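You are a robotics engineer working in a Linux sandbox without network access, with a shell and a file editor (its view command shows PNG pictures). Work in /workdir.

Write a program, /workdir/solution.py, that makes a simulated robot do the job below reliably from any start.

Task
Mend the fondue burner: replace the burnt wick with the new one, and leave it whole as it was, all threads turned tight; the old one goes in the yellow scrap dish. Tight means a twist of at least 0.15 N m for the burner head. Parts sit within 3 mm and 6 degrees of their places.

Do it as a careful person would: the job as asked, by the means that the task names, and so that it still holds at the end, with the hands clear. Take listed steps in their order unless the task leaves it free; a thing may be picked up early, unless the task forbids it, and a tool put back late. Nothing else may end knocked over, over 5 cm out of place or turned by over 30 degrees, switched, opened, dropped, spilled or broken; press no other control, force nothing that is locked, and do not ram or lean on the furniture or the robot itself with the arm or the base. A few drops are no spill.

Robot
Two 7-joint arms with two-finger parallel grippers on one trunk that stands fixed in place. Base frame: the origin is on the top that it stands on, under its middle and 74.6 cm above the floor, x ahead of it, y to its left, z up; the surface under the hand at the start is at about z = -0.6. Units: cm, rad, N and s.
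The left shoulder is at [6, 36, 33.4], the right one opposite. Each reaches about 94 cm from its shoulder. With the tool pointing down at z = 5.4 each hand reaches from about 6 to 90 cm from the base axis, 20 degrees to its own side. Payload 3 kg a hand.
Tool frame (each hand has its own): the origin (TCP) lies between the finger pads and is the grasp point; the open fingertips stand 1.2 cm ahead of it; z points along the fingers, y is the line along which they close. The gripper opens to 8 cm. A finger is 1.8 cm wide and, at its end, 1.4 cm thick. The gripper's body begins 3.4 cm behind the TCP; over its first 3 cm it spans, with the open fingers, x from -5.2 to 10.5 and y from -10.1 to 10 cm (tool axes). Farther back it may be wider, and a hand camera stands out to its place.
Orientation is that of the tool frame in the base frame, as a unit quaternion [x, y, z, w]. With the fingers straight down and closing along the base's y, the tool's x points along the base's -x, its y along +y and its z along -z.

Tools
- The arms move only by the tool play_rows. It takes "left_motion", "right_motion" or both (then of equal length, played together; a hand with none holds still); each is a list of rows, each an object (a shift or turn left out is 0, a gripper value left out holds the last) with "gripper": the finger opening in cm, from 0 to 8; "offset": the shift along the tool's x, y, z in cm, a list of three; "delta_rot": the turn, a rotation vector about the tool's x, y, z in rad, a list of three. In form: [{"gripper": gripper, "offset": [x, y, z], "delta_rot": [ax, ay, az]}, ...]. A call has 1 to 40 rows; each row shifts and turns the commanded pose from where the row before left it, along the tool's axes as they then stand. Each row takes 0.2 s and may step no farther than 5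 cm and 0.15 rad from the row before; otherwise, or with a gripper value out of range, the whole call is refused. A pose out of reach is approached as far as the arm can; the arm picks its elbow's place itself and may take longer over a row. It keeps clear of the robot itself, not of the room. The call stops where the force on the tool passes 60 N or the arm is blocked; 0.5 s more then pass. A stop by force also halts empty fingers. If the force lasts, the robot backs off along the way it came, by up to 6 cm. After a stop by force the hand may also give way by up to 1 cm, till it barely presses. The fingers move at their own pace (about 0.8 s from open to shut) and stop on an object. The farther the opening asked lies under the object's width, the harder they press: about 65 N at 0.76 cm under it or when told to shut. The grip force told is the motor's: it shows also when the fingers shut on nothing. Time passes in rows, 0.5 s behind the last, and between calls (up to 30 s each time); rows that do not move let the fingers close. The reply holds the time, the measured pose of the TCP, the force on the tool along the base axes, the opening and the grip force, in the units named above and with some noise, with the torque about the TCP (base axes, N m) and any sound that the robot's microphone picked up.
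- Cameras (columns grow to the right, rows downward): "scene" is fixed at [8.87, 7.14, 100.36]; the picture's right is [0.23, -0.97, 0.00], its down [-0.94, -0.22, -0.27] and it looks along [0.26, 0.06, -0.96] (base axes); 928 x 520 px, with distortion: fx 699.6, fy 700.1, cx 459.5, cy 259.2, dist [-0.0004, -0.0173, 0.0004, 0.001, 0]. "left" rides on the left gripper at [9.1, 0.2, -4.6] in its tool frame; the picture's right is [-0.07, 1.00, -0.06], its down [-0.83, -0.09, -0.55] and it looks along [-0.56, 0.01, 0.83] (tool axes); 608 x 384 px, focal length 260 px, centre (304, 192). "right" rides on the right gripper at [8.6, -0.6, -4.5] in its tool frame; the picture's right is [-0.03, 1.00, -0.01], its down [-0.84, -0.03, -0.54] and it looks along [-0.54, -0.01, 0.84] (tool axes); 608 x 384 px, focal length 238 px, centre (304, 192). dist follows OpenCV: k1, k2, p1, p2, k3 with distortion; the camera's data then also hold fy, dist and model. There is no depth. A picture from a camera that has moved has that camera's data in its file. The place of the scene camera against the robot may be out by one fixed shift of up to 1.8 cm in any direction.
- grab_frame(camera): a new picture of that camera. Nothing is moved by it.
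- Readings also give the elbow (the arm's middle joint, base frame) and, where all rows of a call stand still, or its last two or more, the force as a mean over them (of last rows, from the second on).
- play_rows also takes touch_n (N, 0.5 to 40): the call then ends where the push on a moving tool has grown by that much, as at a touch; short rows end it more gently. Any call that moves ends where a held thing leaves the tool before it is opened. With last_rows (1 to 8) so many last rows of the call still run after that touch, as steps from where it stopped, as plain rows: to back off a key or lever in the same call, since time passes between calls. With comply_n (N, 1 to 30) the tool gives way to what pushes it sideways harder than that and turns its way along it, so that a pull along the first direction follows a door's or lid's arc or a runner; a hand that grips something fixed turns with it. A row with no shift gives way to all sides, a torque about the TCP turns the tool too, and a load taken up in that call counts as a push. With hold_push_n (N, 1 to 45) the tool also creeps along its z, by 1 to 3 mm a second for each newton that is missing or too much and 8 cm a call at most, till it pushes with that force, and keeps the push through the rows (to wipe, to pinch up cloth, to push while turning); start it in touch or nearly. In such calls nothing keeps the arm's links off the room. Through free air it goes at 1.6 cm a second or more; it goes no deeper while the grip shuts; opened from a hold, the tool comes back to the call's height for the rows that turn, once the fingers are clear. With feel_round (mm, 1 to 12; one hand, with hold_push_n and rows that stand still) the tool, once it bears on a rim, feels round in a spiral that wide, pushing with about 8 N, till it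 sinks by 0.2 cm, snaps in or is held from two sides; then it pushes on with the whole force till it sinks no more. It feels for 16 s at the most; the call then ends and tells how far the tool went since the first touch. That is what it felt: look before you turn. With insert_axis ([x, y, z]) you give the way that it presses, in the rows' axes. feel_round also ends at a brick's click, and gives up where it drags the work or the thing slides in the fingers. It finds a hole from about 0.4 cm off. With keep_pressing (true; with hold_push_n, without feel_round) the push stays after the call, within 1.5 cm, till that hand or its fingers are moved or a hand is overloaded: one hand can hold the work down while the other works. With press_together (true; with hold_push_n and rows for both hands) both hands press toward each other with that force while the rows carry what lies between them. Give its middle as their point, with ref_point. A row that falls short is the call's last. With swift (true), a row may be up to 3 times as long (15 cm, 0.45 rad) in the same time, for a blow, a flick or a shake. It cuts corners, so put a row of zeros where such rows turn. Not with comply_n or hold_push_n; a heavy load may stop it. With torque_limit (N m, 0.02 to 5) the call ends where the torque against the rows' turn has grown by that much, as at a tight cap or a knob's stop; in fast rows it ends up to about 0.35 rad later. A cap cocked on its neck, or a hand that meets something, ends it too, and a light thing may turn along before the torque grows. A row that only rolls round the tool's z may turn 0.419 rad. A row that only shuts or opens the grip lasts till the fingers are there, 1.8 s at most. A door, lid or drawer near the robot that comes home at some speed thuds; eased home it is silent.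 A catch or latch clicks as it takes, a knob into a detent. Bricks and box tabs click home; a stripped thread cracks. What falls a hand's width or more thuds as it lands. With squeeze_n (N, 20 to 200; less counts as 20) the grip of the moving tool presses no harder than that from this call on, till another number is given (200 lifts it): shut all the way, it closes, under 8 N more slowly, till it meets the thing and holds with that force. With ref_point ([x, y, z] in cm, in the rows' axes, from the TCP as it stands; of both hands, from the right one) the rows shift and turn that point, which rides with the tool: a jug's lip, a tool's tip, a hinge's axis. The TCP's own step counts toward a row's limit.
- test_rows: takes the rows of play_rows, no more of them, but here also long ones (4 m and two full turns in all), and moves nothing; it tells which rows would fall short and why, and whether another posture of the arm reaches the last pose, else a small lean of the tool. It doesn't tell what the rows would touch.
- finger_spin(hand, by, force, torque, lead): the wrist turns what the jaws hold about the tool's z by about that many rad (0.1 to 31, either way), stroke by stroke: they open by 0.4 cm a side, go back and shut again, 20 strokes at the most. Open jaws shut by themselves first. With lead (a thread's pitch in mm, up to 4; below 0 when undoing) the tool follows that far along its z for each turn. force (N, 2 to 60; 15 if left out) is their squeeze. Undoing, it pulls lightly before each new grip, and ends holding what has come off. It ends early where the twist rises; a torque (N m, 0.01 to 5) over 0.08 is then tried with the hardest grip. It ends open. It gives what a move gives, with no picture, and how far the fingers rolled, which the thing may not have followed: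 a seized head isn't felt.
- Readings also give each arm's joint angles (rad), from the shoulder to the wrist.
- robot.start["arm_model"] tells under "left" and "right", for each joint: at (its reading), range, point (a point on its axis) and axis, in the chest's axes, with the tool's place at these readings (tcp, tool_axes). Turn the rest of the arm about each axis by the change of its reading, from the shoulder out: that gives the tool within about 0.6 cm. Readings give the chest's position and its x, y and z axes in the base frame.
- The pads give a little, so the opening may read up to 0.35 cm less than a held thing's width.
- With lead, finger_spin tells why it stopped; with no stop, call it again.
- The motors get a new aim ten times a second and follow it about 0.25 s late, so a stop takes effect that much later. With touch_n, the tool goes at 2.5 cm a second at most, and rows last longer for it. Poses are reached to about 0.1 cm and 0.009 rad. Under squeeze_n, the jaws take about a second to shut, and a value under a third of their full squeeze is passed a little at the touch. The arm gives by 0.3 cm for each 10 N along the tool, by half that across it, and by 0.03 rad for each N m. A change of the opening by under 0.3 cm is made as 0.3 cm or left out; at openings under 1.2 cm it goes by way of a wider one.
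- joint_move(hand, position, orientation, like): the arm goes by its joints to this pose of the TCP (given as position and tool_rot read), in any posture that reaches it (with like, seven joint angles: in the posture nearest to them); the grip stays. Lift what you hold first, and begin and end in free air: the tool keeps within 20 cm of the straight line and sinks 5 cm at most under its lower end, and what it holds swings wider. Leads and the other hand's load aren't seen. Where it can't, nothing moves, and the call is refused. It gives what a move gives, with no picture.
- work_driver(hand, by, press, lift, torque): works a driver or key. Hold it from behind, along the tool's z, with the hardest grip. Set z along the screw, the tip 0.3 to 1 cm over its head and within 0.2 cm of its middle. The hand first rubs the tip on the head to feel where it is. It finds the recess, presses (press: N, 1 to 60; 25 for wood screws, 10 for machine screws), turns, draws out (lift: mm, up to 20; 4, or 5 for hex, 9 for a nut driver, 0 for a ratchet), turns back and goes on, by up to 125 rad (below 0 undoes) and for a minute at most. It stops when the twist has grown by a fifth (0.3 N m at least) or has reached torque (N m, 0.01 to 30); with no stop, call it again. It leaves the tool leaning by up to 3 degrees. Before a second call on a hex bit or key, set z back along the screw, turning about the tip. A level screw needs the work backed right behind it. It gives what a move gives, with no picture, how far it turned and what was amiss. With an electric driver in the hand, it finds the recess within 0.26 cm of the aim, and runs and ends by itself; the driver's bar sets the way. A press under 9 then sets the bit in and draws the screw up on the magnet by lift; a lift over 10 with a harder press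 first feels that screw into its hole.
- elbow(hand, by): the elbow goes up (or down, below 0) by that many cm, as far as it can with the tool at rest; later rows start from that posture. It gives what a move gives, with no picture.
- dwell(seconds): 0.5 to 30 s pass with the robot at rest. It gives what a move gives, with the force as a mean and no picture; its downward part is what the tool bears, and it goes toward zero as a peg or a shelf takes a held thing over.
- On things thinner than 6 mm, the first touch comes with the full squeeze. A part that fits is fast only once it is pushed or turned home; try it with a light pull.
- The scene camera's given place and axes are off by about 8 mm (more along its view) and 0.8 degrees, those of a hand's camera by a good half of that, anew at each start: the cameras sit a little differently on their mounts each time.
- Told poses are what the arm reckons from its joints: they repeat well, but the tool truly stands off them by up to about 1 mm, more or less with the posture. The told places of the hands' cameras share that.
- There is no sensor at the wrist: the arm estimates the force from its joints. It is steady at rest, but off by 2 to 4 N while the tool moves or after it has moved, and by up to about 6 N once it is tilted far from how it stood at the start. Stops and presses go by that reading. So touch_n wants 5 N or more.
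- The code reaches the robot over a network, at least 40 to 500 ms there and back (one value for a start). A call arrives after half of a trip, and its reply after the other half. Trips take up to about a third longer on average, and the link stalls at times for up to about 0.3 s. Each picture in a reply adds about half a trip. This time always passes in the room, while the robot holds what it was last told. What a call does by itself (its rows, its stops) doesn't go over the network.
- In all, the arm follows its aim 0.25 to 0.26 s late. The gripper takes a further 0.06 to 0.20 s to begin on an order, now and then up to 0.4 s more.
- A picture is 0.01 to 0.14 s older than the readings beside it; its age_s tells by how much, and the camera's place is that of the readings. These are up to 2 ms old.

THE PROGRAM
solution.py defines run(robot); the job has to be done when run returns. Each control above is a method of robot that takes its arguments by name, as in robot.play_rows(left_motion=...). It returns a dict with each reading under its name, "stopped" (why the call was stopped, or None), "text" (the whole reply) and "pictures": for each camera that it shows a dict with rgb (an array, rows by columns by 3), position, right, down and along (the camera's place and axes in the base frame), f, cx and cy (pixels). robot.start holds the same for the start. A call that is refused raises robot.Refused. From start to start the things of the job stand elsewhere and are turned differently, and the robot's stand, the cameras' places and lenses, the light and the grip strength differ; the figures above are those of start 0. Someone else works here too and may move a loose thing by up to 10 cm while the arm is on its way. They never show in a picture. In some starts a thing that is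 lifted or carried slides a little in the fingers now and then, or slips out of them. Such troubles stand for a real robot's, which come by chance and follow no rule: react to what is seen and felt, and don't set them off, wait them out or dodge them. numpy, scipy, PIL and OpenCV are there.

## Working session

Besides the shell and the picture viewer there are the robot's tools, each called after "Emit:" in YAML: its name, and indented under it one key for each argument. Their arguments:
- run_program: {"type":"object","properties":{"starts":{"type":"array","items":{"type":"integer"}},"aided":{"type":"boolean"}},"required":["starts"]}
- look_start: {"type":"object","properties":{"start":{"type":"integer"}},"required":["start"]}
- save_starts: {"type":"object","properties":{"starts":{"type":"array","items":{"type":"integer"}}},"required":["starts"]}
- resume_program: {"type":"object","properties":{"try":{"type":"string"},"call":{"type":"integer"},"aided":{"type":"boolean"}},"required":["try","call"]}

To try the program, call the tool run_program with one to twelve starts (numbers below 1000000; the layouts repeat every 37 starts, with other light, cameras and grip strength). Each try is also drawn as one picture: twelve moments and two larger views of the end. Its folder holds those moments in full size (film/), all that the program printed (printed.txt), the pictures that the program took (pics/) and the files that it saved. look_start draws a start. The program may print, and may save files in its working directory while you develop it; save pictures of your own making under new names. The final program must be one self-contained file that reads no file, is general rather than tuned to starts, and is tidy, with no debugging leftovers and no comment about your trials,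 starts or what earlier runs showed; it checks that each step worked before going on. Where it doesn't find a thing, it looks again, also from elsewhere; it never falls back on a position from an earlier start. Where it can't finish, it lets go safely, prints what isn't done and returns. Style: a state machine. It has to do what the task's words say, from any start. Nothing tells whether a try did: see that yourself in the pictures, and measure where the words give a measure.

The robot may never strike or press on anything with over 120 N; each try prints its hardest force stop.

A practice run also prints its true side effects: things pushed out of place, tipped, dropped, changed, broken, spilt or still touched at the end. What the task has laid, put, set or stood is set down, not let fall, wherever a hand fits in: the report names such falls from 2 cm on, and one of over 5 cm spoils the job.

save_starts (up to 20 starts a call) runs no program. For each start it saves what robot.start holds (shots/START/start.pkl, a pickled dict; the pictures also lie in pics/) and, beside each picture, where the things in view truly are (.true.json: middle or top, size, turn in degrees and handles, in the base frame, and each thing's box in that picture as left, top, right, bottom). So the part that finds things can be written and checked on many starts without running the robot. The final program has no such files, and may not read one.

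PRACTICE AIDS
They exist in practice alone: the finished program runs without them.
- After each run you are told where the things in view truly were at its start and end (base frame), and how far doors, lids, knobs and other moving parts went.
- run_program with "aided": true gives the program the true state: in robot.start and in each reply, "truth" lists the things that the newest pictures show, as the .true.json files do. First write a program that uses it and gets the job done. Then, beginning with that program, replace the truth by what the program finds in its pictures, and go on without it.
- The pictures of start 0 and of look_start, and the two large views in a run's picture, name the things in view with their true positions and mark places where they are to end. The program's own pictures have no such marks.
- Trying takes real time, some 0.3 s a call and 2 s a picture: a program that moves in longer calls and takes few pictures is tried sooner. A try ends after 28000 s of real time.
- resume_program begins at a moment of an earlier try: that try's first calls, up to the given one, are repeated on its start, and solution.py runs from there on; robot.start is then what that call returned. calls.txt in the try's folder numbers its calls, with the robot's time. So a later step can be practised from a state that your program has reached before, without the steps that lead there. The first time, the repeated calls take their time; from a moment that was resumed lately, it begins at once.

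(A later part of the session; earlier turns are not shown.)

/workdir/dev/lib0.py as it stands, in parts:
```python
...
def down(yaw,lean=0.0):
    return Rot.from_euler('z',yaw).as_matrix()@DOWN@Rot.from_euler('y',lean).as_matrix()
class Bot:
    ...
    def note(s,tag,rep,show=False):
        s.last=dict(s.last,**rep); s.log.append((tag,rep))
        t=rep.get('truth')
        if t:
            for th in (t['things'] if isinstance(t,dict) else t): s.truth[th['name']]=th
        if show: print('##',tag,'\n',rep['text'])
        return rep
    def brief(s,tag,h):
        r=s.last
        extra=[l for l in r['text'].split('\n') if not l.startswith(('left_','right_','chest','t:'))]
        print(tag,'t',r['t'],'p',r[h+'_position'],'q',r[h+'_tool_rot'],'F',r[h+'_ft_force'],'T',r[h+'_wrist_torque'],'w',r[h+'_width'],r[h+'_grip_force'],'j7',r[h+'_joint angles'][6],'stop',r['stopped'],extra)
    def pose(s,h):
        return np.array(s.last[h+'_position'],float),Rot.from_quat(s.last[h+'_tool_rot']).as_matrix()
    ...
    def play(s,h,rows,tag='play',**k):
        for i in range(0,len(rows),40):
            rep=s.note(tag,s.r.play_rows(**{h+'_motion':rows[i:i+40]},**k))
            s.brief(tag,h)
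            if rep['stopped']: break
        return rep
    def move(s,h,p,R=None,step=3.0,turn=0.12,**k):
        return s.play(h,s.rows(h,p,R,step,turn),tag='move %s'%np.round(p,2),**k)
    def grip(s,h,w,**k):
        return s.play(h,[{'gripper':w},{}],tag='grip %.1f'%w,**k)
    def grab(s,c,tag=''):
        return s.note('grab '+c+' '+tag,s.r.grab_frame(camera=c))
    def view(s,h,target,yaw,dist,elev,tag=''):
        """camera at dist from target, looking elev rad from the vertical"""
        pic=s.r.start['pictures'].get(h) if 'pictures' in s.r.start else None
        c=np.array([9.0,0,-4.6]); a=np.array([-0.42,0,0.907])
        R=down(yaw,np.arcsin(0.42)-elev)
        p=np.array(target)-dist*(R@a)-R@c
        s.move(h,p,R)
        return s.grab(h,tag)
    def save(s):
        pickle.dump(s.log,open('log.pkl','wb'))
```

```bash
cd /workdir; ls -R runs/003_start0 | head -70; cut -c1-400 runs/003_start0/printed.txt | head -60; cat runs/003_start0/calls.txt | cut -c1-200 | head -8
```

```text
runs/003_start0:
calls.txt
film
film.png
log.pkl
pics
printed.txt
solution.py

runs/003_start0/film:
00_0s.png
01_7s.png
02_7s.png
03_14s.png
04_14s.png
05_19s.png
06_19s.png
07_25s.png
08_25s.png
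09_26s.png
10_26s.png
11_27s.png

runs/003_start0/pics:
000_left.json
000_left.png
000_right.json
000_right.png
000_scene.json
000_scene.png
003_left.json
003_left.png
006_left.json
006_left.png
008_left.json
008_left.png
010_left.json
010_left.png
013_left.json
013_left.png
015_left.json
015_left.png
018_left.json
018_left.png
020_left.json
020_left.png
023_left.json
023_left.png
024_scene.json
024_scene.png
[{'name': 'new wick', 'centre': [28.9, 20.5, 2.0], 'size': [3.4, 3.4, 2.9], 'yaw': 20.0, 'tilt': 0, 'foot_top_z': [0.6, 3.4]}, {'name': 'snuffer', 'centre': [35.2, 0.4, 7.4], 'size': [3.4, 3.4, 2.7], 'yaw': -93.0, 'tilt': 0, 'foot_top_z': [6.0, 8.7]}, {'name': 'pot support', 'centre': [36.3, 0.3, 9.6], 'size': [13.7, 13.3, 1.2], 'yaw': -93.0, 'tilt': 0, 'foot_top_z': [9.1, 10.2]}, {'name': 'burner
['Refused', 'start']
move [58.46 33.12 36.  ] t 0.9 p [58.44, 33.14, 35.97] q [0.0, 1.0, 0.0, 0.0] F [-0.8, 0.2, -0.2] T [-0.25, -0.27, -0.01] w 8.0 0.1 j7 0.054 stop None ["left joints allow a turn about the tool's z of: [3.665, -1.92]"]
t: 0.9
left_position: [58.44, 33.14, 35.97]
left_tool_rot: [0.0, 1.0, 0.0, 0.0]
left_ft_force: [-0.8, 0.2, -0.2]
left_wrist_torque: [-0.25, -0.27, -0.01]
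left_width: 8.0
left_grip_force: 0.1
left_joint angles: [0.068, -0.087, -0.014, 2.1, -0.002, 1.129, 0.054]
left_elbow: [11.4, 35.72, 65.62]
right_position: [65.67, -19.43, 32.92]
right_tool_rot: [0.0, 1.0, 0.0, 0.0]
right_ft_force: [-0.4, 0.6, 0.1]
right_wrist_torque: [-0.09, -0.04, -0.01]
right_width: 8.0
right_grip_force: 0.1
right_joint angles: [0.194, 0.218, 0.084, 1.794, -0.019, 1.131, 0.284]
right_elbow: [20.4, -32.51, 62.49]
left joints allow a turn about the tool's z of: [3.665, -1.92]
chest position: [-0.01, -0.01, 33.4]
chest axes: [[1.0, 0.0, 0.0], [0.0, 1.0, 0.0], [0.0, 0.0, 1.0]]
dict_keys(['stopped', 'text', 't', 'left_position', 'left_tool_rot', 'left_ft_force', 'left_wrist_torque', 'left_width', 'left_grip_force', 'left_joint angles', 'left_elbow', 'right_position', 'right_tool_rot', 'right_ft_force', 'right_wrist_torque', 'right_width', 'right_grip_force', 'right_joint angles', 'right_elbow', "left joints allow a turn about the tool's z of", 'chest position', 'chest ax
move [35.2  8.4 32. ] t 4.1 p [35.22, 8.42, 32.01] q [0.001, 0.969, 0.001, 0.248] F [-1.0, -0.2, 1.4] T [0.16, -0.1, 0.07] w 8.0 0.2 j7 0.833 stop None ["left joints allow a turn about the tool's z of: [5.061, -1.92]"]
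taken
dict_keys(['stopped', 'text', 'taken', 'truth', 'pictures'])
move [41.43  0.4  28.93] t 6.9 p [41.46, 0.43, 28.98] q [0.001, 0.976, 0.0, -0.217] F [0.8, 0.4, 0.8] T [-0.28, -0.17, 0.19] w 8.0 0.0 j7 0.613 stop None ["left joints allow a turn about the tool's z of: [4.189, -1.396]"]
move [41.43  0.4  16.94] t 9.1 p [41.48, 0.4, 16.86] q [-0.003, 0.977, 0.0, -0.215] F [0.0, 0.5, 0.8] T [-0.24, -0.28, 0.09] w 8.0 0.1 j7 0.607 stop None ["left joints allow a turn about the tool's z of: [5.061, -1.571]"]
move [36.45  0.4  16.65] t 11.1 p [36.4, 0.32, 16.69] q [-0.001, 1.0, -0.004, 0.011] F [-0.1, 1.1, 0.6] T [-0.13, -0.16, 0.18] w 8.0 0.1 j7 0.915 stop None ["left joints allow a turn about the tool's z of: [4.538, -1.047]"]
move [35.87 -0.65 16.65] t 14.1 p [35.95, -0.62, 16.61] q [0.483, 0.876, -0.003, 0.005] F [-0.2, 1.4, 0.5] T [-0.08, -0.15, 0.04] w 8.0 0.2 j7 -0.084 stop None ["left joints allow a turn about the tool's z of: [3.491, -2.094]"]
move [35.2   4.69 17.76] t 16.8 p [35.16, 4.76, 17.73] q [0.694, 0.696, -0.127, 0.132] F [-1.0, -0.7, -0.2] T [0.05, -0.27, 0.18] w 8.0 0.0 j7 -1.511 stop None ["left joints allow a turn about the tool's z of: [2.094, -3.665]"]
move [36.99 -2.39 19.89] t 19.4 p [37.01, -2.39, 19.95] q [0.474, 0.872, 0.059, -0.106] F [0.0, 1.2, 0.5] T [-0.27, -0.19, 0.11] w 8.0 0.0 j7 -0.012 stop None ["left joints allow a turn about the tool's z of: [4.189, -2.094]"]
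move [29.56 19.48 19.16] t 22.2 p [29.62, 19.41, 18.96] q [0.481, 0.875, 0.028, -0.056] F [0.0, 1.0, -0.5] T [-0.18, -0.27, 0.11] w 8.0 0.1 j7 -0.489 stop None ["left joints allow a turn about the tool's z of: [4.014, -3.142]"]
move [31.89 20.5  10.15] t 25.2 p [31.83, 20.47, 10.13] q [-0.001, 1.0, 0.0, 0.009] F [-0.9, 0.6, 0.7] T [0.06, -0.19, 0.13] w 8.0 0.1 j7 0.365 stop None ["left joints allow a turn about the tool's z of: [4.189, -2.269]"]
{'stopped': None, 'text': 'left hand would fall short: row 3 (row 3: joint 2, 7 at its end (1 is at the shoulder); short by 0.1 cm and 0.873 rad; another posture of the arm reaches the last pose)', 'left hand would fall short': 'row 3 (row 3: joint 2, 7 at its end (1 is at the shoulder); short by 0.1 cm and 0.873 rad; another posture of the arm reaches the last pose)', 'truth': [{'name': 'new wick
1 0.9 s play_rows
2 4.1 s play_rows
3 4.3 s grab_frame
4 6.9 s play_rows
5 7.2 s grab_frame
6 9.1 s play_rows
7 9.4 s grab_frame
8 11.1 s play_rows
```

```bash
cd /workdir; cat > dev/mont.py <<'E'
import sys,cv2,numpy as np
out=sys.argv[1]; cols=int(sys.argv[2]); sc=float(sys.argv[3]); fs=sys.argv[4:]
ims=[cv2.imread(f) for f in fs]
h,w=ims[0].shape[:2]
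L=[]
for f,i in zip(fs,ims):
    i=cv2.resize(i,(int(w*sc),int(h*sc)),interpolation=cv2.INTER_CUBIC if sc>1 else cv2.INTER_AREA)
    cv2.putText(i,f.split('/')[-1],(3,12),0,0.45,(0,255,255),1); L.append(i)
while len(L)%cols: L.append(L[0]*0)
cv2.imwrite(out,np.vstack([np.hstack(L[r:r+cols]) for r in range(0,len(L),cols)]))
E
P=runs/003_start0/pics; python3 dev/mont.py pics/m.png 2 1.6 $P/003_left.png $P/008_left.png $P/010_left.png $P/015_left.png $P/020_left.png $P/023_left.png
```

```text
(no output)
```

View /workdir/pics/m.png

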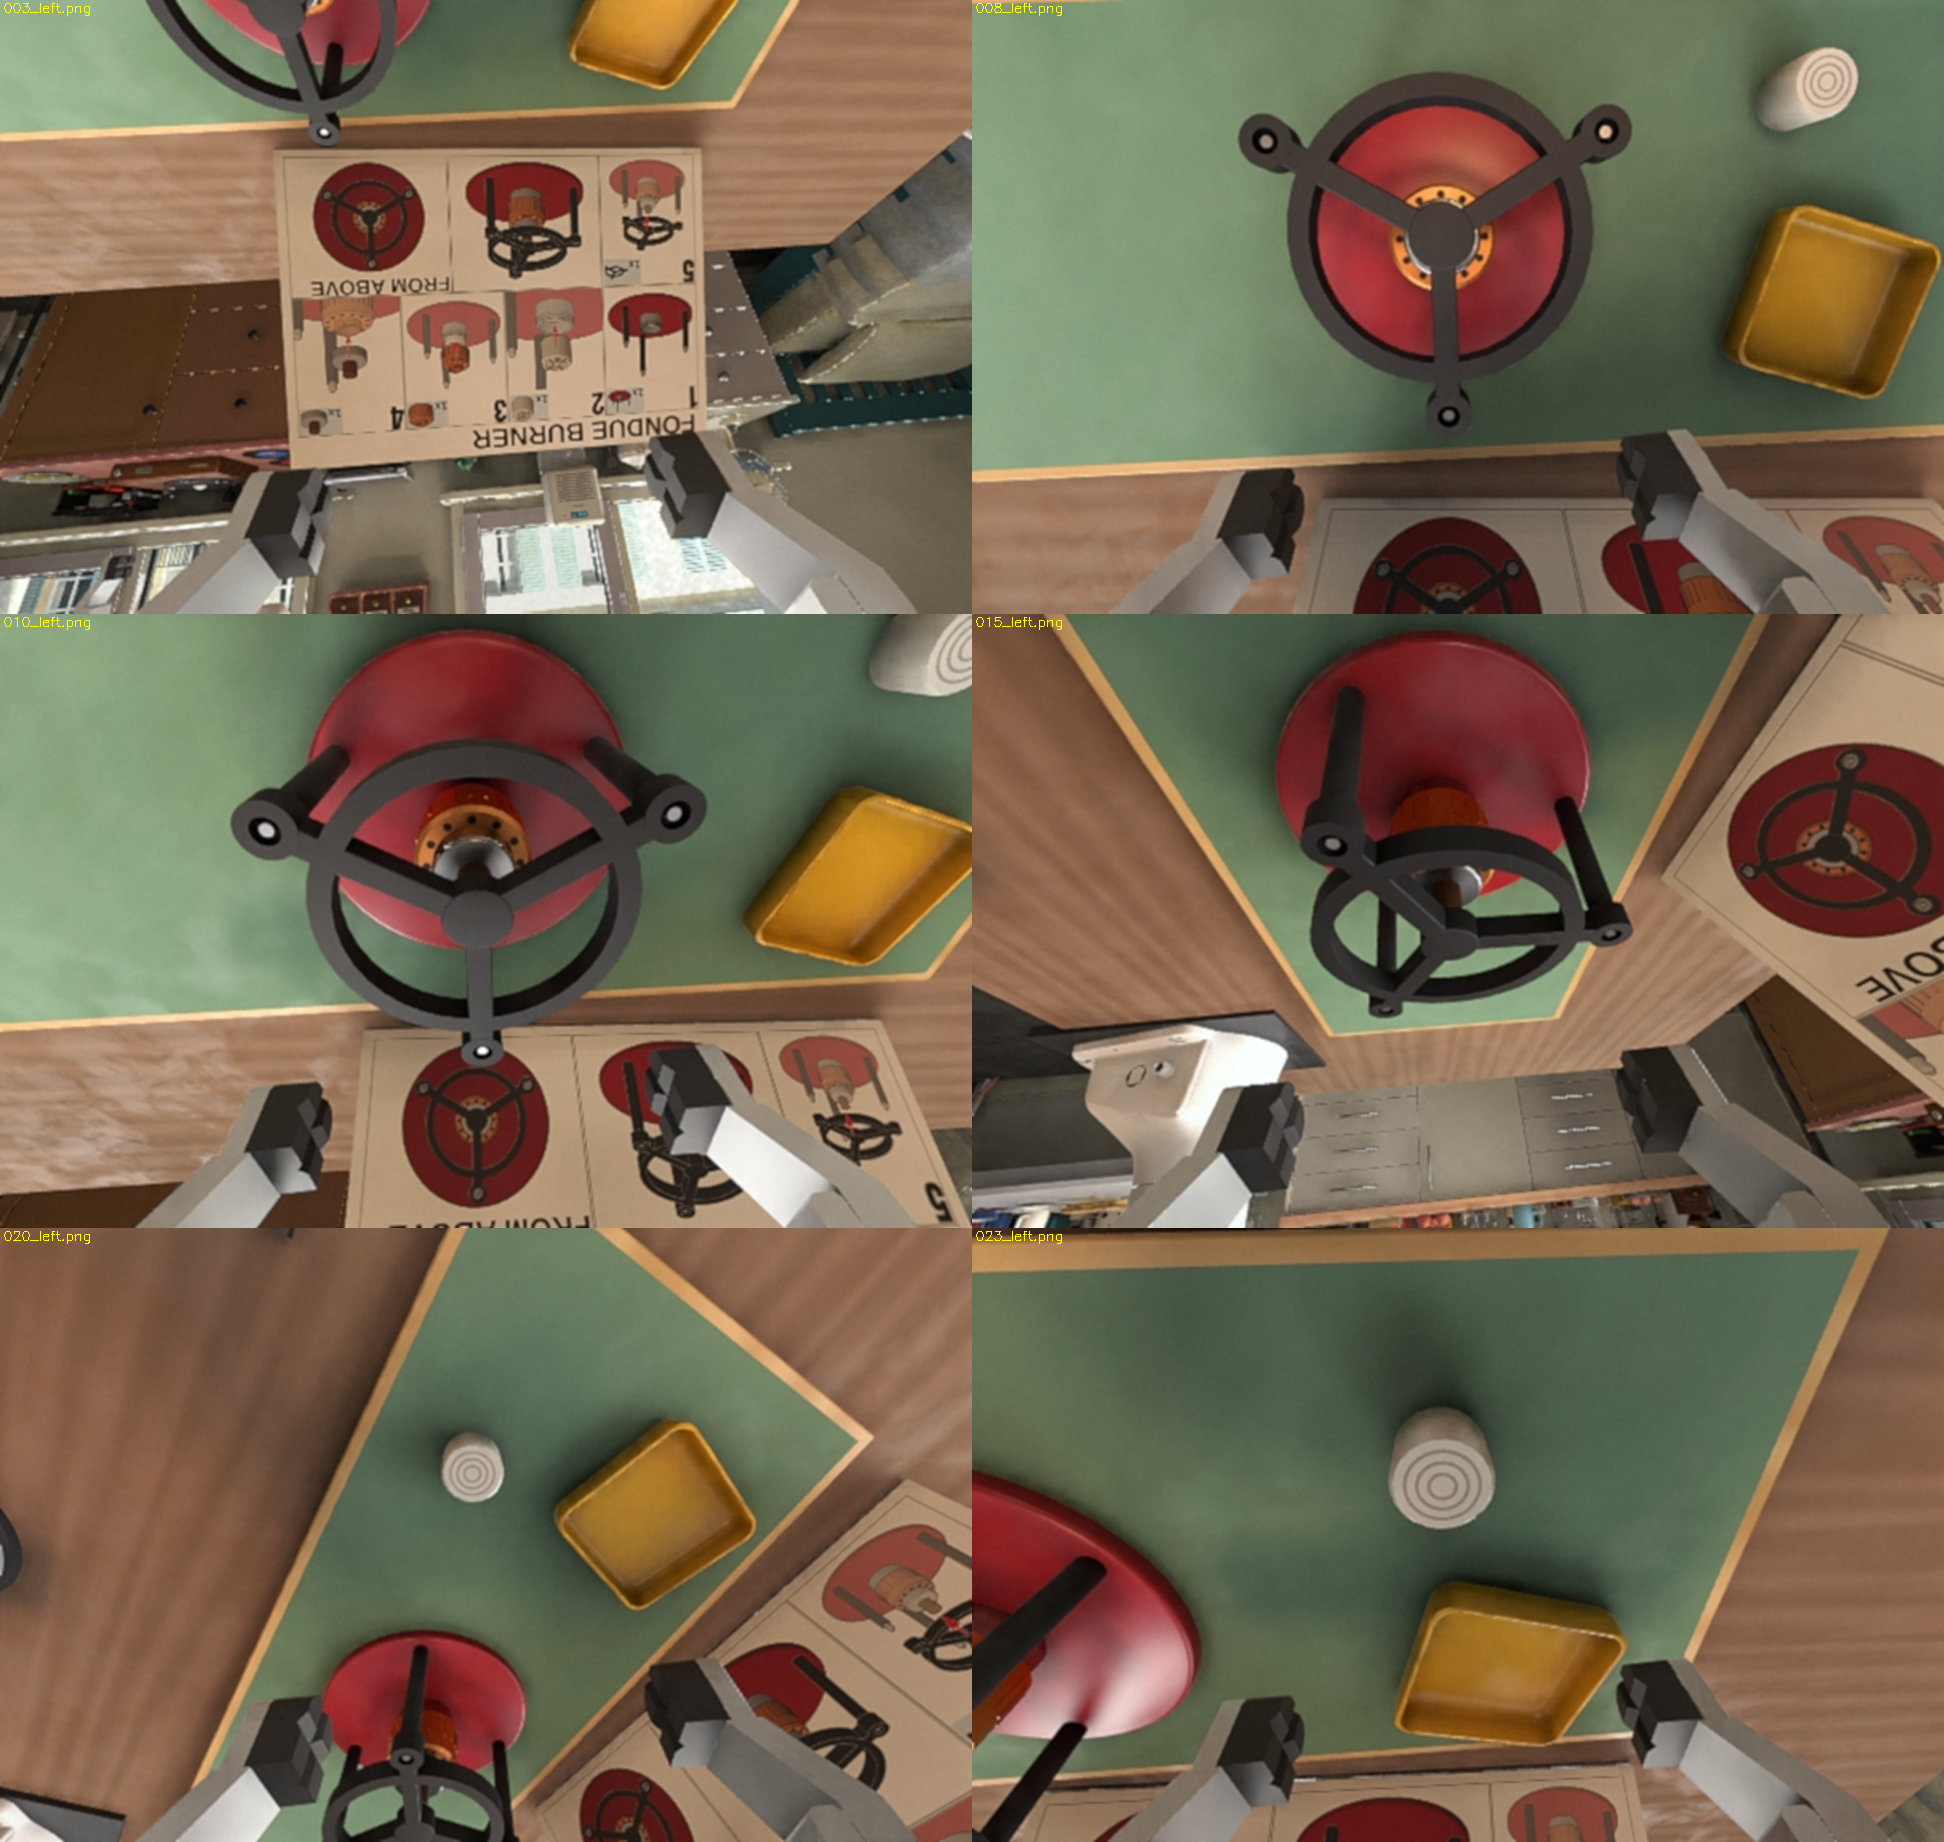

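```bash
cd /workdir; cat > dev/e2.py <<'E'
def run(robot):
    b=Bot(robot); h='left'
    def tr(*names):
        for n in (names or b.truth): 
            if n in b.truth: print('   T',n,{k:v for k,v in b.truth[n].items() if k not in('name','box')})
    try:
        c=np.array(b.truth['burner head']['centre']); yaw=np.radians(b.truth['burner head']['yaw']+90)
        u=np.array([np.cos(yaw),np.sin(yaw),0]); v=np.array([-u[1],u[0],0]); Z=np.array([0,0,1.])
        c[2]=0
        p,R=b.pose(h)
        b.move(h,[p[0],p[1],36])
        R=down(yaw)
        b.move(h,c+2.7*u+20*Z,R)
        b.grip(h,2.6)
        b.move(h,c+2.7*u+12.5*Z,R)
        b.play(h,[{}]);b.play(h,[{},{},{}])
        b.move(h,c+2.7*u+12.5*Z,R)
        b.move(h,c+2.7*u+12.5*Z,R)
        b.grab(h,'over support')
        b.move(h,c+2.7*u+9.95*Z,R,step=0.5,touch_n=8)
        b.grab(h,'at support')
        b.grip(h,0)
        b.grab(h,'grip support')
        b.move(h,c+2.7*u+13*Z,R,step=0.5,touch_n=15)
        b.play(h,[{},{},{}])
        b.grab(h,'held support'); tr('pot support')
        b.move(h,c+2.7*u-20*v+13*Z,R)
        b.move(h,c+2.7*u-20*v+3*Z,R)
        b.move(h,c+2.7*u-20*v+1*Z,R,step=0.2,touch_n=6)
        b.grab(h,'down support'); tr('pot support')
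        b.grip(h,2.6)
        b.move(h,c+2.7*u-20*v+15*Z,R)
        b.grab(h,'parked support'); tr('pot support')
        b.view(h,c+7*Z,yaw,14,0.2,'snuffer')
        b.view(h,c+7*Z,yaw,14,0.7,'snuffer')
        b.grip(h,3.5)
        b.move(h,c+12*Z,R)
        b.move(h,c+8.8*Z,R,step=0.5,touch_n=8)
        b.grab(h,'at snuffer')
        b.grip(h,0,squeeze_n=30)
        b.move(h,c+14*Z,R,step=0.5,touch_n=15)
        b.grab(h,'held snuffer'); tr('snuffer')
        s=c+12*v+8*u
        b.move(h,s+14*Z,R)
        b.move(h,s+4.5*Z,R)
        b.move(h,s+2.5*Z,R,step=0.2,touch_n=6)
        b.grab(h,'down snuffer'); tr('snuffer')
        b.grip(h,3.5)
        b.move(h,s+14*Z,R)
        b.grab(h,'parked snuffer'); tr('snuffer')
        b.view(h,c+7*Z,yaw,14,0.2,'head')
        b.view(h,c+7*Z,yaw,14,0.7,'head')
        b.grip(h,7)
        b.move(h,c+12*Z,R)
        b.move(h,c+7.1*Z,R,step=0.5,touch_n=8)
        b.grab(h,'at head')
        p,_=b.pose('right'); b.move('right',[45,-25,34])
        b.view('right',c+9*Z,1.2,30,1.0,'side'); tr()
    finally:
        b.save()
E
sed -i 's/s=c+12\*v+8\*u/s=c+19*v-2.5*u-0*v if False else c-10*v-10.5*u/' dev/e2.py
cat dev/lib0.py dev/e2.py > solution.py
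```

```text
(no output)
```

Emit:
run_program:
  starts: [0]
  aided: true

```text
start 0: the program ran to its end; ended at 74 s after 52 calls; force stops 0; side effects: the hand isn't clear of fb head; picture: runs/004_start0/film.png
truly, at the start (base frame, cm): new wick middle [28.9, 20.5, 2.0], turned 20.0 degrees; snuffer middle [35.2, 0.4, 7.4], turned -93.0 degrees; pot support middle [36.3, 0.3, 9.6], turned -93.0 degrees; burner head middle [35.2, 0.4, 4.9], turned -93.0 degrees; yellow scrap dish top [40.8, 22.6, 1.0], turned -110.0 degrees; fondue burner leaflet middle [63.1, 10.8, 12.7], turned -96.0 degrees; scrap dish middle [40.8, 22.6, 1.6], turned 70.0 degrees
truly, at the end (base frame, cm): new wick middle [28.9, 20.5, 2.0], turned 20.0 degrees; snuffer middle [24.2, -9.0, 1.9], turned -86.0 degrees; pot support middle [35.0, -19.6, 1.2], turned -93.0 degrees; burner head middle [35.2, 0.4, 4.9], turned -93.0 degrees; burnt wick middle [35.2, 0.4, 3.9], turned -93.0 degrees; burner stand middle [35.2, 0.4, 5.4], turned -93.0 degrees; green work board middle [35.2, 0.4, 0.0], turned -93.0 degrees; scrap dish middle [40.8, 22.6, 1.6], turned 70.0 degrees; fondue burner leaflet middle [63.1, 10.8, 12.7], turned -96.0 degrees
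about the tool's z of: [4.887, -0.698]"]
grip 7.0 t 62.9 p [36.07, 0.36, 15.66] q [0.027, 0.991, -0.002, 0.134] F [-1.5, 0.4, 0.6] T [0.03, -0.28, 0.05] w 7.01 0.1 j7 1.346 stop None ["left joints allow a turn about the tool's z of: [4.887, -0.698]"]
move [35.2  0.4 12. ] t 64.3 p [35.18, 0.37, 11.93] q [0.028, 1.0, -0.001, -0.002] F [-0.9, 0.7, 1.4] T [-0.09, -0.24, 0.2] w 7.01 0.1 j7 0.944 stop None ["left joints allow a turn about the tool's z of: [5.236, -1.222]"]
move [35.2  0.4  7.1] t 67.1 p [35.2, 0.41, 7.24] q [0.027, 1.0, 0.0, -0.001] F [-0.2, 0.4, 0.8] T [-0.04, -0.17, 0.27] w 7.01 0.0 j7 1.058 stop None ["left joints allow a turn about the tool's z of: [5.236, -1.92]"]
move [ 45 -25  34] t 70.1 p [44.99, -24.98, 33.98] q [0.0, 1.0, 0.0, 0.001] F [0.1, -0.3, -0.2] T [0.04, -0.15, 0.05] w 8.0 0.1 j7 0.244 stop None ["right joints allow a turn about the tool's z of: [2.618, -4.712]"]
move [ 29.7  -13.74  26.15] t 73.5 p [30.45, -14.16, 26.53] q [-0.523, 0.809, 0.152, 0.221] F [-0.6, -0.7, 0.3] T [-0.14, -0.14, 0.14] w 8.0 0.0 j7 -1.421 stop None ['right hand out of reach, approached as far as the arm can: row 11 (row 11: joint 4 at its end (1 is at the shoulder); short by 0.9 cm and 0.052 rad)', "right joints allow a turn about the tool's z of: [3.491, -2.094]"]
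   T new wick {'centre': [28.9, 20.5, 2.0], 'size': [3.4, 3.4, 2.9], 'yaw': 20.0, 'tilt': 0, 'foot_top_z': [0.6, 3.4]}
   T snuffer {'centre': [24.2, -9.0, 1.9], 'size': [3.4, 3.4, 2.7], 'yaw': -86.0, 'tilt': 0, 'foot_top_z': [0.6, 3.3]}
   T pot support {'centre': [35.0, -19.6, 1.2], 'size': [13.7, 13.3, 1.2], 'yaw': -93.0, 'tilt': 0, 'foot_top_z': [0.6, 1.7]}
   T burner head {'centre': [35.2, 0.4, 4.9], 'size': [5.0, 5.0, 3.7], 'yaw': -93.0, 'tilt': 0, 'foot_top_z': [3.1, 6.8]}
   T yellow scrap dish {'top': [40.8, 22.6, 1.0], 'size': [8.4, 8.4], 'yaw': -110.0}
   T fondue burner leaflet {'centre': [63.1, 10.8, 12.7], 'size': [42.0, 19.3, 26.5], 'yaw': -96.0, 'tilt': 0, 'foot_top_z': [-0.6, 25.9]}
   T scrap dish {'centre': [40.8, 22.6, 1.6], 'size': [9.5, 9.5, 2.1], 'yaw': 70.0, 'tilt': 0, 'foot_top_z': [0.6, 2.7]}
   T burner stand {'centre': [35.2, 0.4, 5.4], 'size': [16.2, 16.2, 9.5], 'yaw': -93.0, 'tilt': 0, 'foot_top_z': [0.6, 10.1]}
   T green work board {'centre': [35.2, 0.4, 0.0], 'size': [67.4, 27.9, 1.2], 'yaw': -93.0, 'tilt': 0, 'foot_top_z': [-0.6, 0.6]}
   T burnt wick {'centre': [35.2, 0.4, 3.9], 'size': [3.4, 3.4, 2.9], 'yaw': -93.0, 'tilt': 0, 'foot_top_z': [2.5, 5.3]}
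```

```bash
cd /workdir; sed -e 's/\["left joints allow.*//' runs/004_start0/printed.txt | cut -c1-330 | head -42; python3 dev/mont.py pics/m.png 3 1.05 $(ls runs/004_start0/pics/*.png | grep -v 000_)
```

```text
move [58.46 33.12 36.  ] t 0.9 p [58.45, 33.14, 35.94] q [0.0, 1.0, 0.0, 0.0] F [-1.0, 0.0, -0.3] T [-0.2, -0.33, 0.0] w 8.0 0.1 j7 0.054 stop None 
move [37.9   0.26 20.  ] t 4.6 p [37.9, 0.21, 19.98] q [0.025, 1.0, 0.0, -0.003] F [-1.0, 1.6, 0.7] T [-0.29, -0.22, 0.15] w 8.0 0.2 j7 0.791 stop None 
grip 2.6 t 6.2 p [37.93, 0.25, 20.0] q [0.025, 1.0, 0.0, -0.003] F [-1.1, 1.5, 0.7] T [-0.28, -0.22, 0.15] w 2.62 0.1 j7 0.789 stop None 
move [37.9   0.26 12.5 ] t 7.6 p [37.92, 0.22, 12.45] q [0.024, 1.0, 0.001, 0.002] F [-0.8, 0.6, 1.4] T [-0.02, -0.27, 0.1] w 2.62 0.1 j7 0.913 stop None 
play t 8.6 p [37.92, 0.23, 12.49] q [0.025, 1.0, 0.001, 0.003] F [-0.7, 0.5, 1.3] T [-0.02, -0.25, 0.12] w 2.62 0.1 j7 0.913 stop None 
play t 10.0 p [37.92, 0.23, 12.49] q [0.025, 1.0, 0.001, 0.003] F [-0.8, 0.6, 1.3] T [-0.01, -0.25, 0.11] w 2.62 0.1 j7 0.913 stop None 
move [37.9   0.26 12.5 ] t 11.0 p [37.89, 0.27, 12.49] q [0.03, 1.0, -0.001, -0.002] F [-0.6, 0.9, 1.3] T [-0.11, -0.26, 0.12] w 2.62 0.1 j7 0.89 stop None 
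move [37.9   0.26 12.5 ] t 12.0 p [37.89, 0.31, 12.52] q [0.025, 1.0, 0.001, 0.003] F [-0.5, 0.6, 0.5] T [-0.09, -0.28, 0.07] w 2.62 0.0 j7 0.911 stop None 
move [37.9   0.26  9.95] t 14.4 p [37.92, 0.16, 9.96] q [0.025, 1.0, 0.0, -0.002] F [-0.6, 1.1, 1.0] T [-0.04, -0.29, 0.14] w 2.62 0.0 j7 0.944 stop None 
grip 0.0 t 16.2 p [37.92, 0.19, 9.97] q [0.025, 1.0, 0.0, -0.002] F [-0.3, 0.9, 0.8] T [-0.09, -0.43, 0.13] w 0.93 65.0 j7 0.944 stop None 
move [37.9   0.26 13.  ] t 18.9 p [37.84, 0.28, 12.97] q [0.025, 1.0, 0.0, -0.001] F [-0.5, 1.1, -1.9] T [-0.04, -0.41, 0.06] w 0.93 65.0 j7 0.894 stop None 
play t 20.3 p [37.85, 0.28, 12.99] q [0.025, 1.0, -0.001, -0.001] F [-0.5, 1.1, -1.9] T [-0.04, -0.42, 0.06] w 0.93 64.9 j7 0.892 stop None 
   T pot support {'centre': [36.2, 0.3, 12.6], 'size': [13.7, 13.3, 1.2], 'yaw': -93.0, 'tilt': 0, 'foot_top_z': [12.0, 13.2]}
move [ 36.85 -19.71  13.  ] t 23.4 p [36.85, -19.72, 13.01] q [0.028, 1.0, 0.0, 0.003] F [-0.2, 0.8, -0.4] T [-0.32, -0.14, 0.11] w 0.0 45.0 j7 1.199 stop stopped in row 7 (left hand): the held thing left the tool; the commanded pose is now the measured one 
move [ 36.85 -19.71   3.  ] t 25.0 p [36.88, -19.75, 3.05] q [0.028, 1.0, 0.0, 0.002] F [-0.3, 1.2, 0.6] T [-0.07, -0.08, 0.1] w 0.0 44.5 j7 1.243 stop None 
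move [ 36.85 -19.71   1.  ] t 26.5 p [36.82, -19.71, 2.95] q [0.023, 1.0, -0.001, -0.002] F [-0.4, 1.5, -0.3] T [-0.11, -0.1, 0.01] w 0.0 44.6 j7 1.243 stop stopped in row 3 (left hand): the force on the tool changed by as much as was asked; the commanded pose now lies on the row's line, as far along as the tool got 
   T pot support {'centre': [35.0, -19.6, 1.2], 'size': [13.7, 13.3, 1.2], 'yaw': -93.0, 'tilt': 0, 'foot_top_z': [0.6, 1.7]}
grip 2.6 t 28.3 p [36.83, -19.71, 2.94] q [0.023, 1.0, -0.001, -0.002] F [-0.4, 1.6, -0.4] T [-0.12, -0.11, 0.0] w 2.59 0.0 j7 1.243 stop None 
move [ 36.85 -19.71  15.  ] t 30.1 p [36.77, -19.7, 14.95] q [0.027, 1.0, 0.0, -0.001] F [-1.4, -0.2, -0.1] T [-0.08, -0.21, 0.03] w 2.59 0.1 j7 1.178 stop None 
   T pot support {'centre': [35.0, -19.6, 1.2], 'size': [13.7, 13.3, 1.2], 'yaw': -93.0, 'tilt': 0, 'foot_top_z': [0.6, 1.7]}
move [40.1   0.14 14.16] t 32.8 p [40.19, 0.2, 14.25] q [0.028, 0.993, 0.002, -0.114] F [-0.2, 1.0, 0.6] T [-0.15, -0.2, 0.03] w 2.59 0.0 j7 0.663 stop None 
move [36.08  0.35 15.63] t 35.0 p [36.13, 0.24, 15.63] q [0.025, 0.991, 0.001, 0.134] F [-0.2, 0.4, -0.2] T [0.11, -0.11, 0.12] w 2.59 0.0 j7 1.349 stop None 
grip 3.5 t 36.8 p [36.15, 0.25, 15.6] q [0.024, 0.991, -0.003, 0.133] F [-0.2, 0.0, 0.0] T [0.14, -0.1, 0.16] w 3.49 0.1 j7 1.347 stop None 
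move [35.2  0.4 12. ] t 38.2 p [35.1, 0.43, 12.01] q [0.029, 1.0, 0.0, -0.001] F [-1.5, 0.7, 1.3] T [-0.09, -0.16, 0.12] w 3.49 0.1 j7 0.932 stop None 
move [35.2  0.4  8.8] t 40.4 p [35.26, 0.4, 8.83] q [0.024, 1.0, 0.0, 0.0] F [-0.4, 0.7, 1.6] T [-0.01, -0.16, 0.12] w 3.49 0.1 j7 1.012 stop None 
grip 0.0 t 43.2 p [35.25, 0.42, 8.8] q [0.024, 1.0, 0.0, 0.0] F [-0.6, 0.9, 1.6] T [-0.02, -0.15, 0.13] w 1.31 25.6 j7 1.012 stop None 
move [35.2  0.4 14. ] t 46.2 p [35.24, 0.4, 13.99] q [0.024, 1.0, 0.0, 0.0] F [0.3, 0.3, 0.2] T [-0.05, -0.24, 0.1] w 1.31 27.2 j7 0.901 stop None 
   T snuffer {'centre': [35.2, 0.4, 12.5], 'size': [3.4, 3.4, 2.7], 'yaw': -86.0, 'tilt': 0, 'foot_top_z': [11.1, 13.8]}
move [24.19 -9.04 14.  ] t 48.5 p [24.1, -8.94, 13.95] q [0.029, 1.0, 0.0, 0.0] F [-0.9, 0.6, 0.1] T [-0.05, -0.19, 0.03] w 1.31 25.8 j7 1.257 stop None 
move [24.19 -9.04  4.5 ] t 50.0 p [24.21, -9.0, 4.45] q [0.029, 1.0, 0.0, 0.0] F [-1.1, -0.1, 1.0] T [0.07, -0.22, 0.11] w 1.31 26.6 j7 1.466 stop None 
move [24.19 -9.04  2.5 ] t 52.4 p [24.22, -8.97, 3.43] q [0.024, 1.0, 0.0, -0.001] F [-0.5, 0.8, 1.6] T [-0.06, -0.13, 0.14] w 1.31 26.5 j7 1.489 stop stopped in row 8 (left hand): the force on the tool changed by as much as was asked; the commanded pose now lies on the row's line, as far along as the tool got 
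   T snuffer {'centre': [24.2, -9.0, 1.9], 'size': [3.4, 3.4, 2.7], 'yaw': -86.0, 'tilt': 0, 'foot_top_z': [0.6, 3.3]}
grip 3.5 t 54.2 p [24.23, -8.97, 3.42] q [0.024, 1.0, 0.0, -0.001] F [-0.3, 0.8, 1.1] T [-0.04, -0.13, 0.14] w 3.52 0.1 j7 1.489 stop None 
move [24.19 -9.04 14.  ] t 56.0 p [24.17, -9.07, 14.01] q [0.029, 1.0, 0.003, 0.0] F [-0.8, 1.1, 0.4] T [-0.11, -0.3, 0.04] w 3.52 0.1 j7 1.265 stop None 
   T snuffer {'centre': [24.2, -9.0, 1.9], 'size': [3.4, 3.4, 2.7], 'yaw': -86.0, 'tilt': 0, 'foot_top_z': [0.6, 3.3]}
move [40.1   0.14 14.16] t 58.7 p [40.07, 0.22, 14.14] q [0.022, 0.993, -0.001, -0.115] F [-0.5, 0.3, 0.5] T [-0.21, -0.26, 0.01] w 3.52 0.0 j7 0.675 stop None 
move [36.08  0.35 15.63] t 60.9 p [36.11, 0.37, 15.68] q [0.026, 0.99, -0.002, 0.136] F [-1.3, 0.0, 0.3] T [0.05, -0.27, 0.05] w 3.52 0.0 j7 1.353 stop None 
grip 7.0 t 62.9 p [36.07, 0.36, 15.66] q [0.027, 0.991, -0.002, 0.134] F [-1.5, 0.4, 0.6] T [0.03, -0.28, 0.05] w 7.01 0.1 j7 1.346 stop None 
move [35.2  0.4 12. ] t 64.3 p [35.18, 0.37, 11.93] q [0.028, 1.0, -0.001, -0.002] F [-0.9, 0.7, 1.4] T [-0.09, -0.24, 0.2] w 7.01 0.1 j7 0.944 stop None 
move [35.2  0.4  7.1] t 67.1 p [35.2, 0.41, 7.24] q [0.027, 1.0, 0.0, -0.001] F [-0.2, 0.4, 0.8] T [-0.04, -0.17, 0.27] w 7.01 0.0 j7 1.058 stop None 
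move [ 45 -25  34] t 70.1 p [44.99, -24.98, 33.98] q [0.0, 1.0, 0.0, 0.001] F [0.1, -0.3, -0.2] T [0.04, -0.15, 0.05] w 8.0 0.1 j7 0.244 stop None ["right joints allow a turn about the tool's z of: [2.618, -4.712]"]
move [ 29.7  -13.74  26.15] t 73.5 p [30.45, -14.16, 26.53] q [-0.523, 0.809, 0.152, 0.221] F [-0.6, -0.7, 0.3] T [-0.14, -0.14, 0.14] w 8.0 0.0 j7 -1.421 stop None ['right hand out of reach, approached as far as the arm can: row 11 (row 11: joint 4 at its end (1 is at the shoulder); short by 0.9 cm and 0.052 rad)', "right joint
```

View /workdir/pics/m.png

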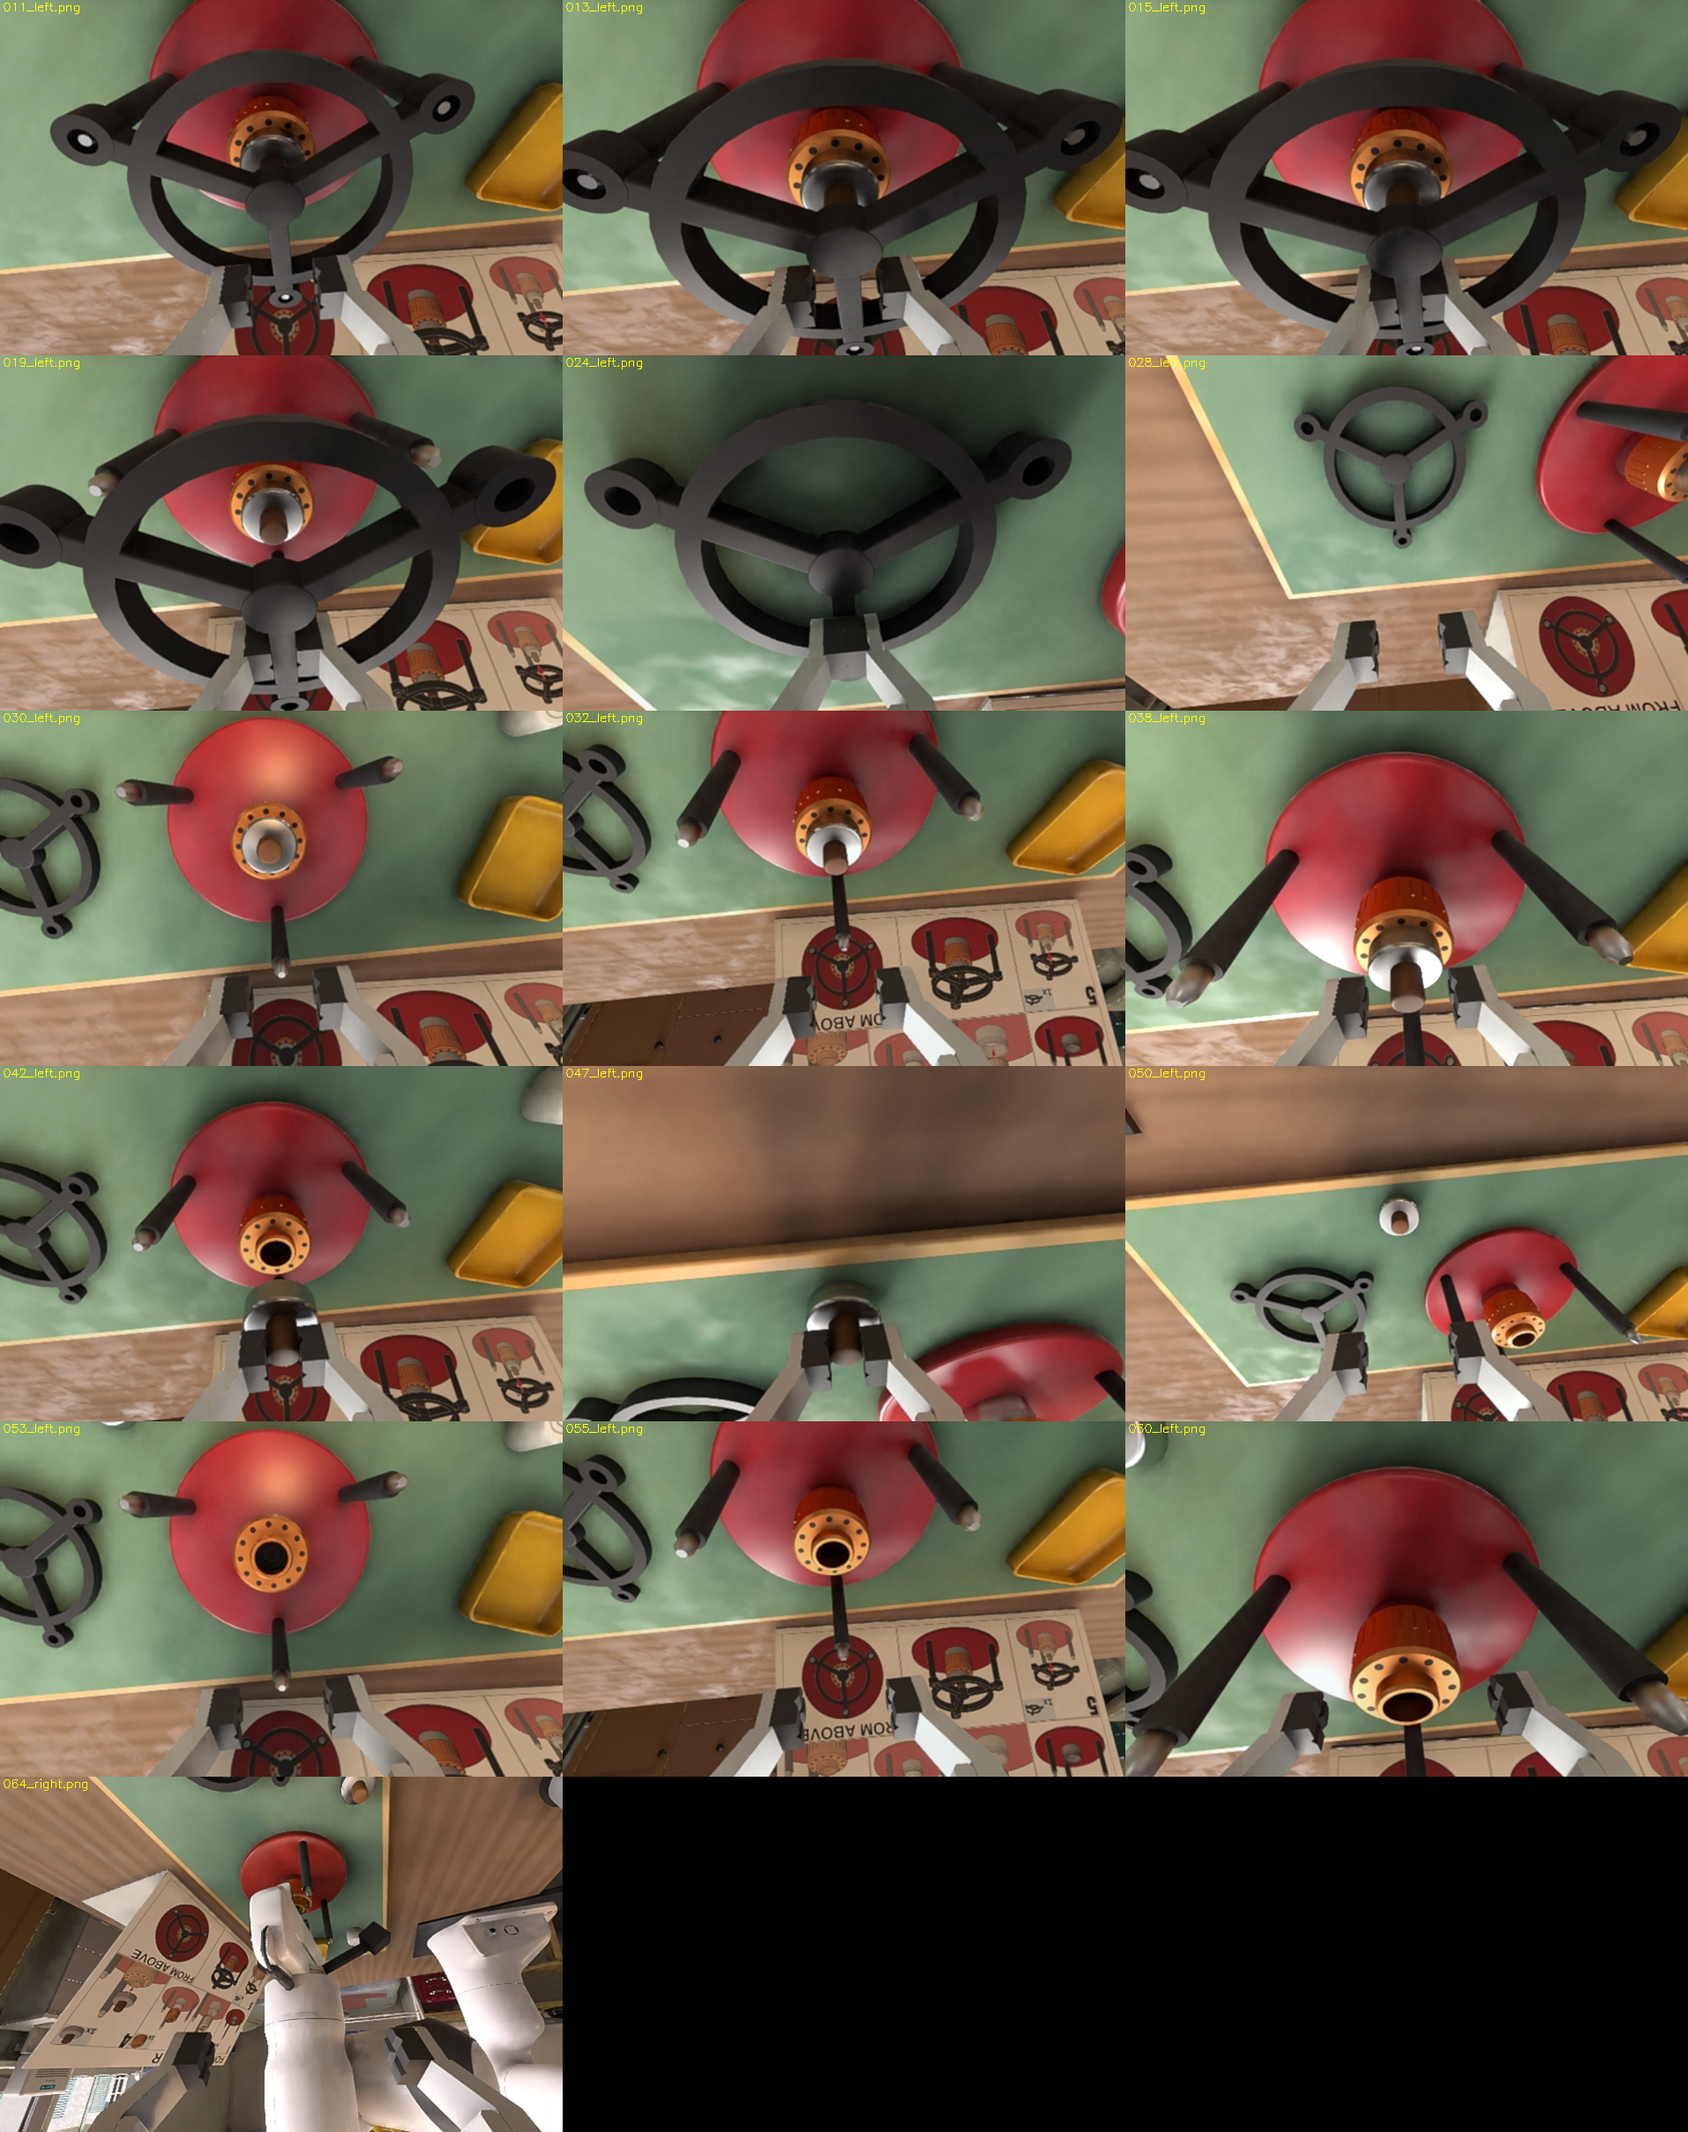

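```bash
cd /workdir; tail -8 runs/004_start0/calls.txt; cat >> dev/lib0.py <<'E'
    def tr(s,*names):
        for n in (names or s.truth):
            if n in s.truth: print('   T',n,{k:v for k,v in s.truth[n].items() if k not in('name','box')})
    def call(s,h,name,**k):
        rep=s.note(name,getattr(s.r,name)(**k)); s.brief(name+str(k),h); return rep
Z=np.array([0,0,1.])
E
sed -i "s/'right_','chest','t:'/'right_','chest','t:','left joints allow','right joints allow'/" dev/lib0.py
cat > dev/e3.py <<'E'
def run(robot):
    b=Bot(robot); h='left'
    try:
        c=np.array([35.2,0.4,0]); yaw=np.radians(-3)
        u=np.array([np.cos(yaw),np.sin(yaw),0]); v=np.array([-u[1],u[0],0]); R=down(yaw)
        b.grip(h,3.6,squeeze_n=200)
        b.move(h,c+6.5*Z,R,step=0.15,touch_n=6)
        p,_=b.pose(h)
        b.play(h,[{'offset':[0,0,-0.12]}])
        b.grip(h,0)
        b.grab(h,'grip head')
        rep=b.call(h,'finger_spin',hand=h,by=-25,force=40,lead=-3,torque=1.0)
        print(rep.keys())
        b.grab(h,'spun'); b.tr('burner head','burner stand')
        b.grab('scene'); b.tr('burner head','burner stand')
    finally:
        b.save()
E
cat dev/lib0.py dev/e3.py > solution.py
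```

```text
45 61.2 s grab_frame
46 62.9 s play_rows
47 64.3 s play_rows
48 67.1 s play_rows
49 67.4 s grab_frame
50 70.1 s play_rows
51 73.5 s play_rows
52 73.8 s grab_frame
```

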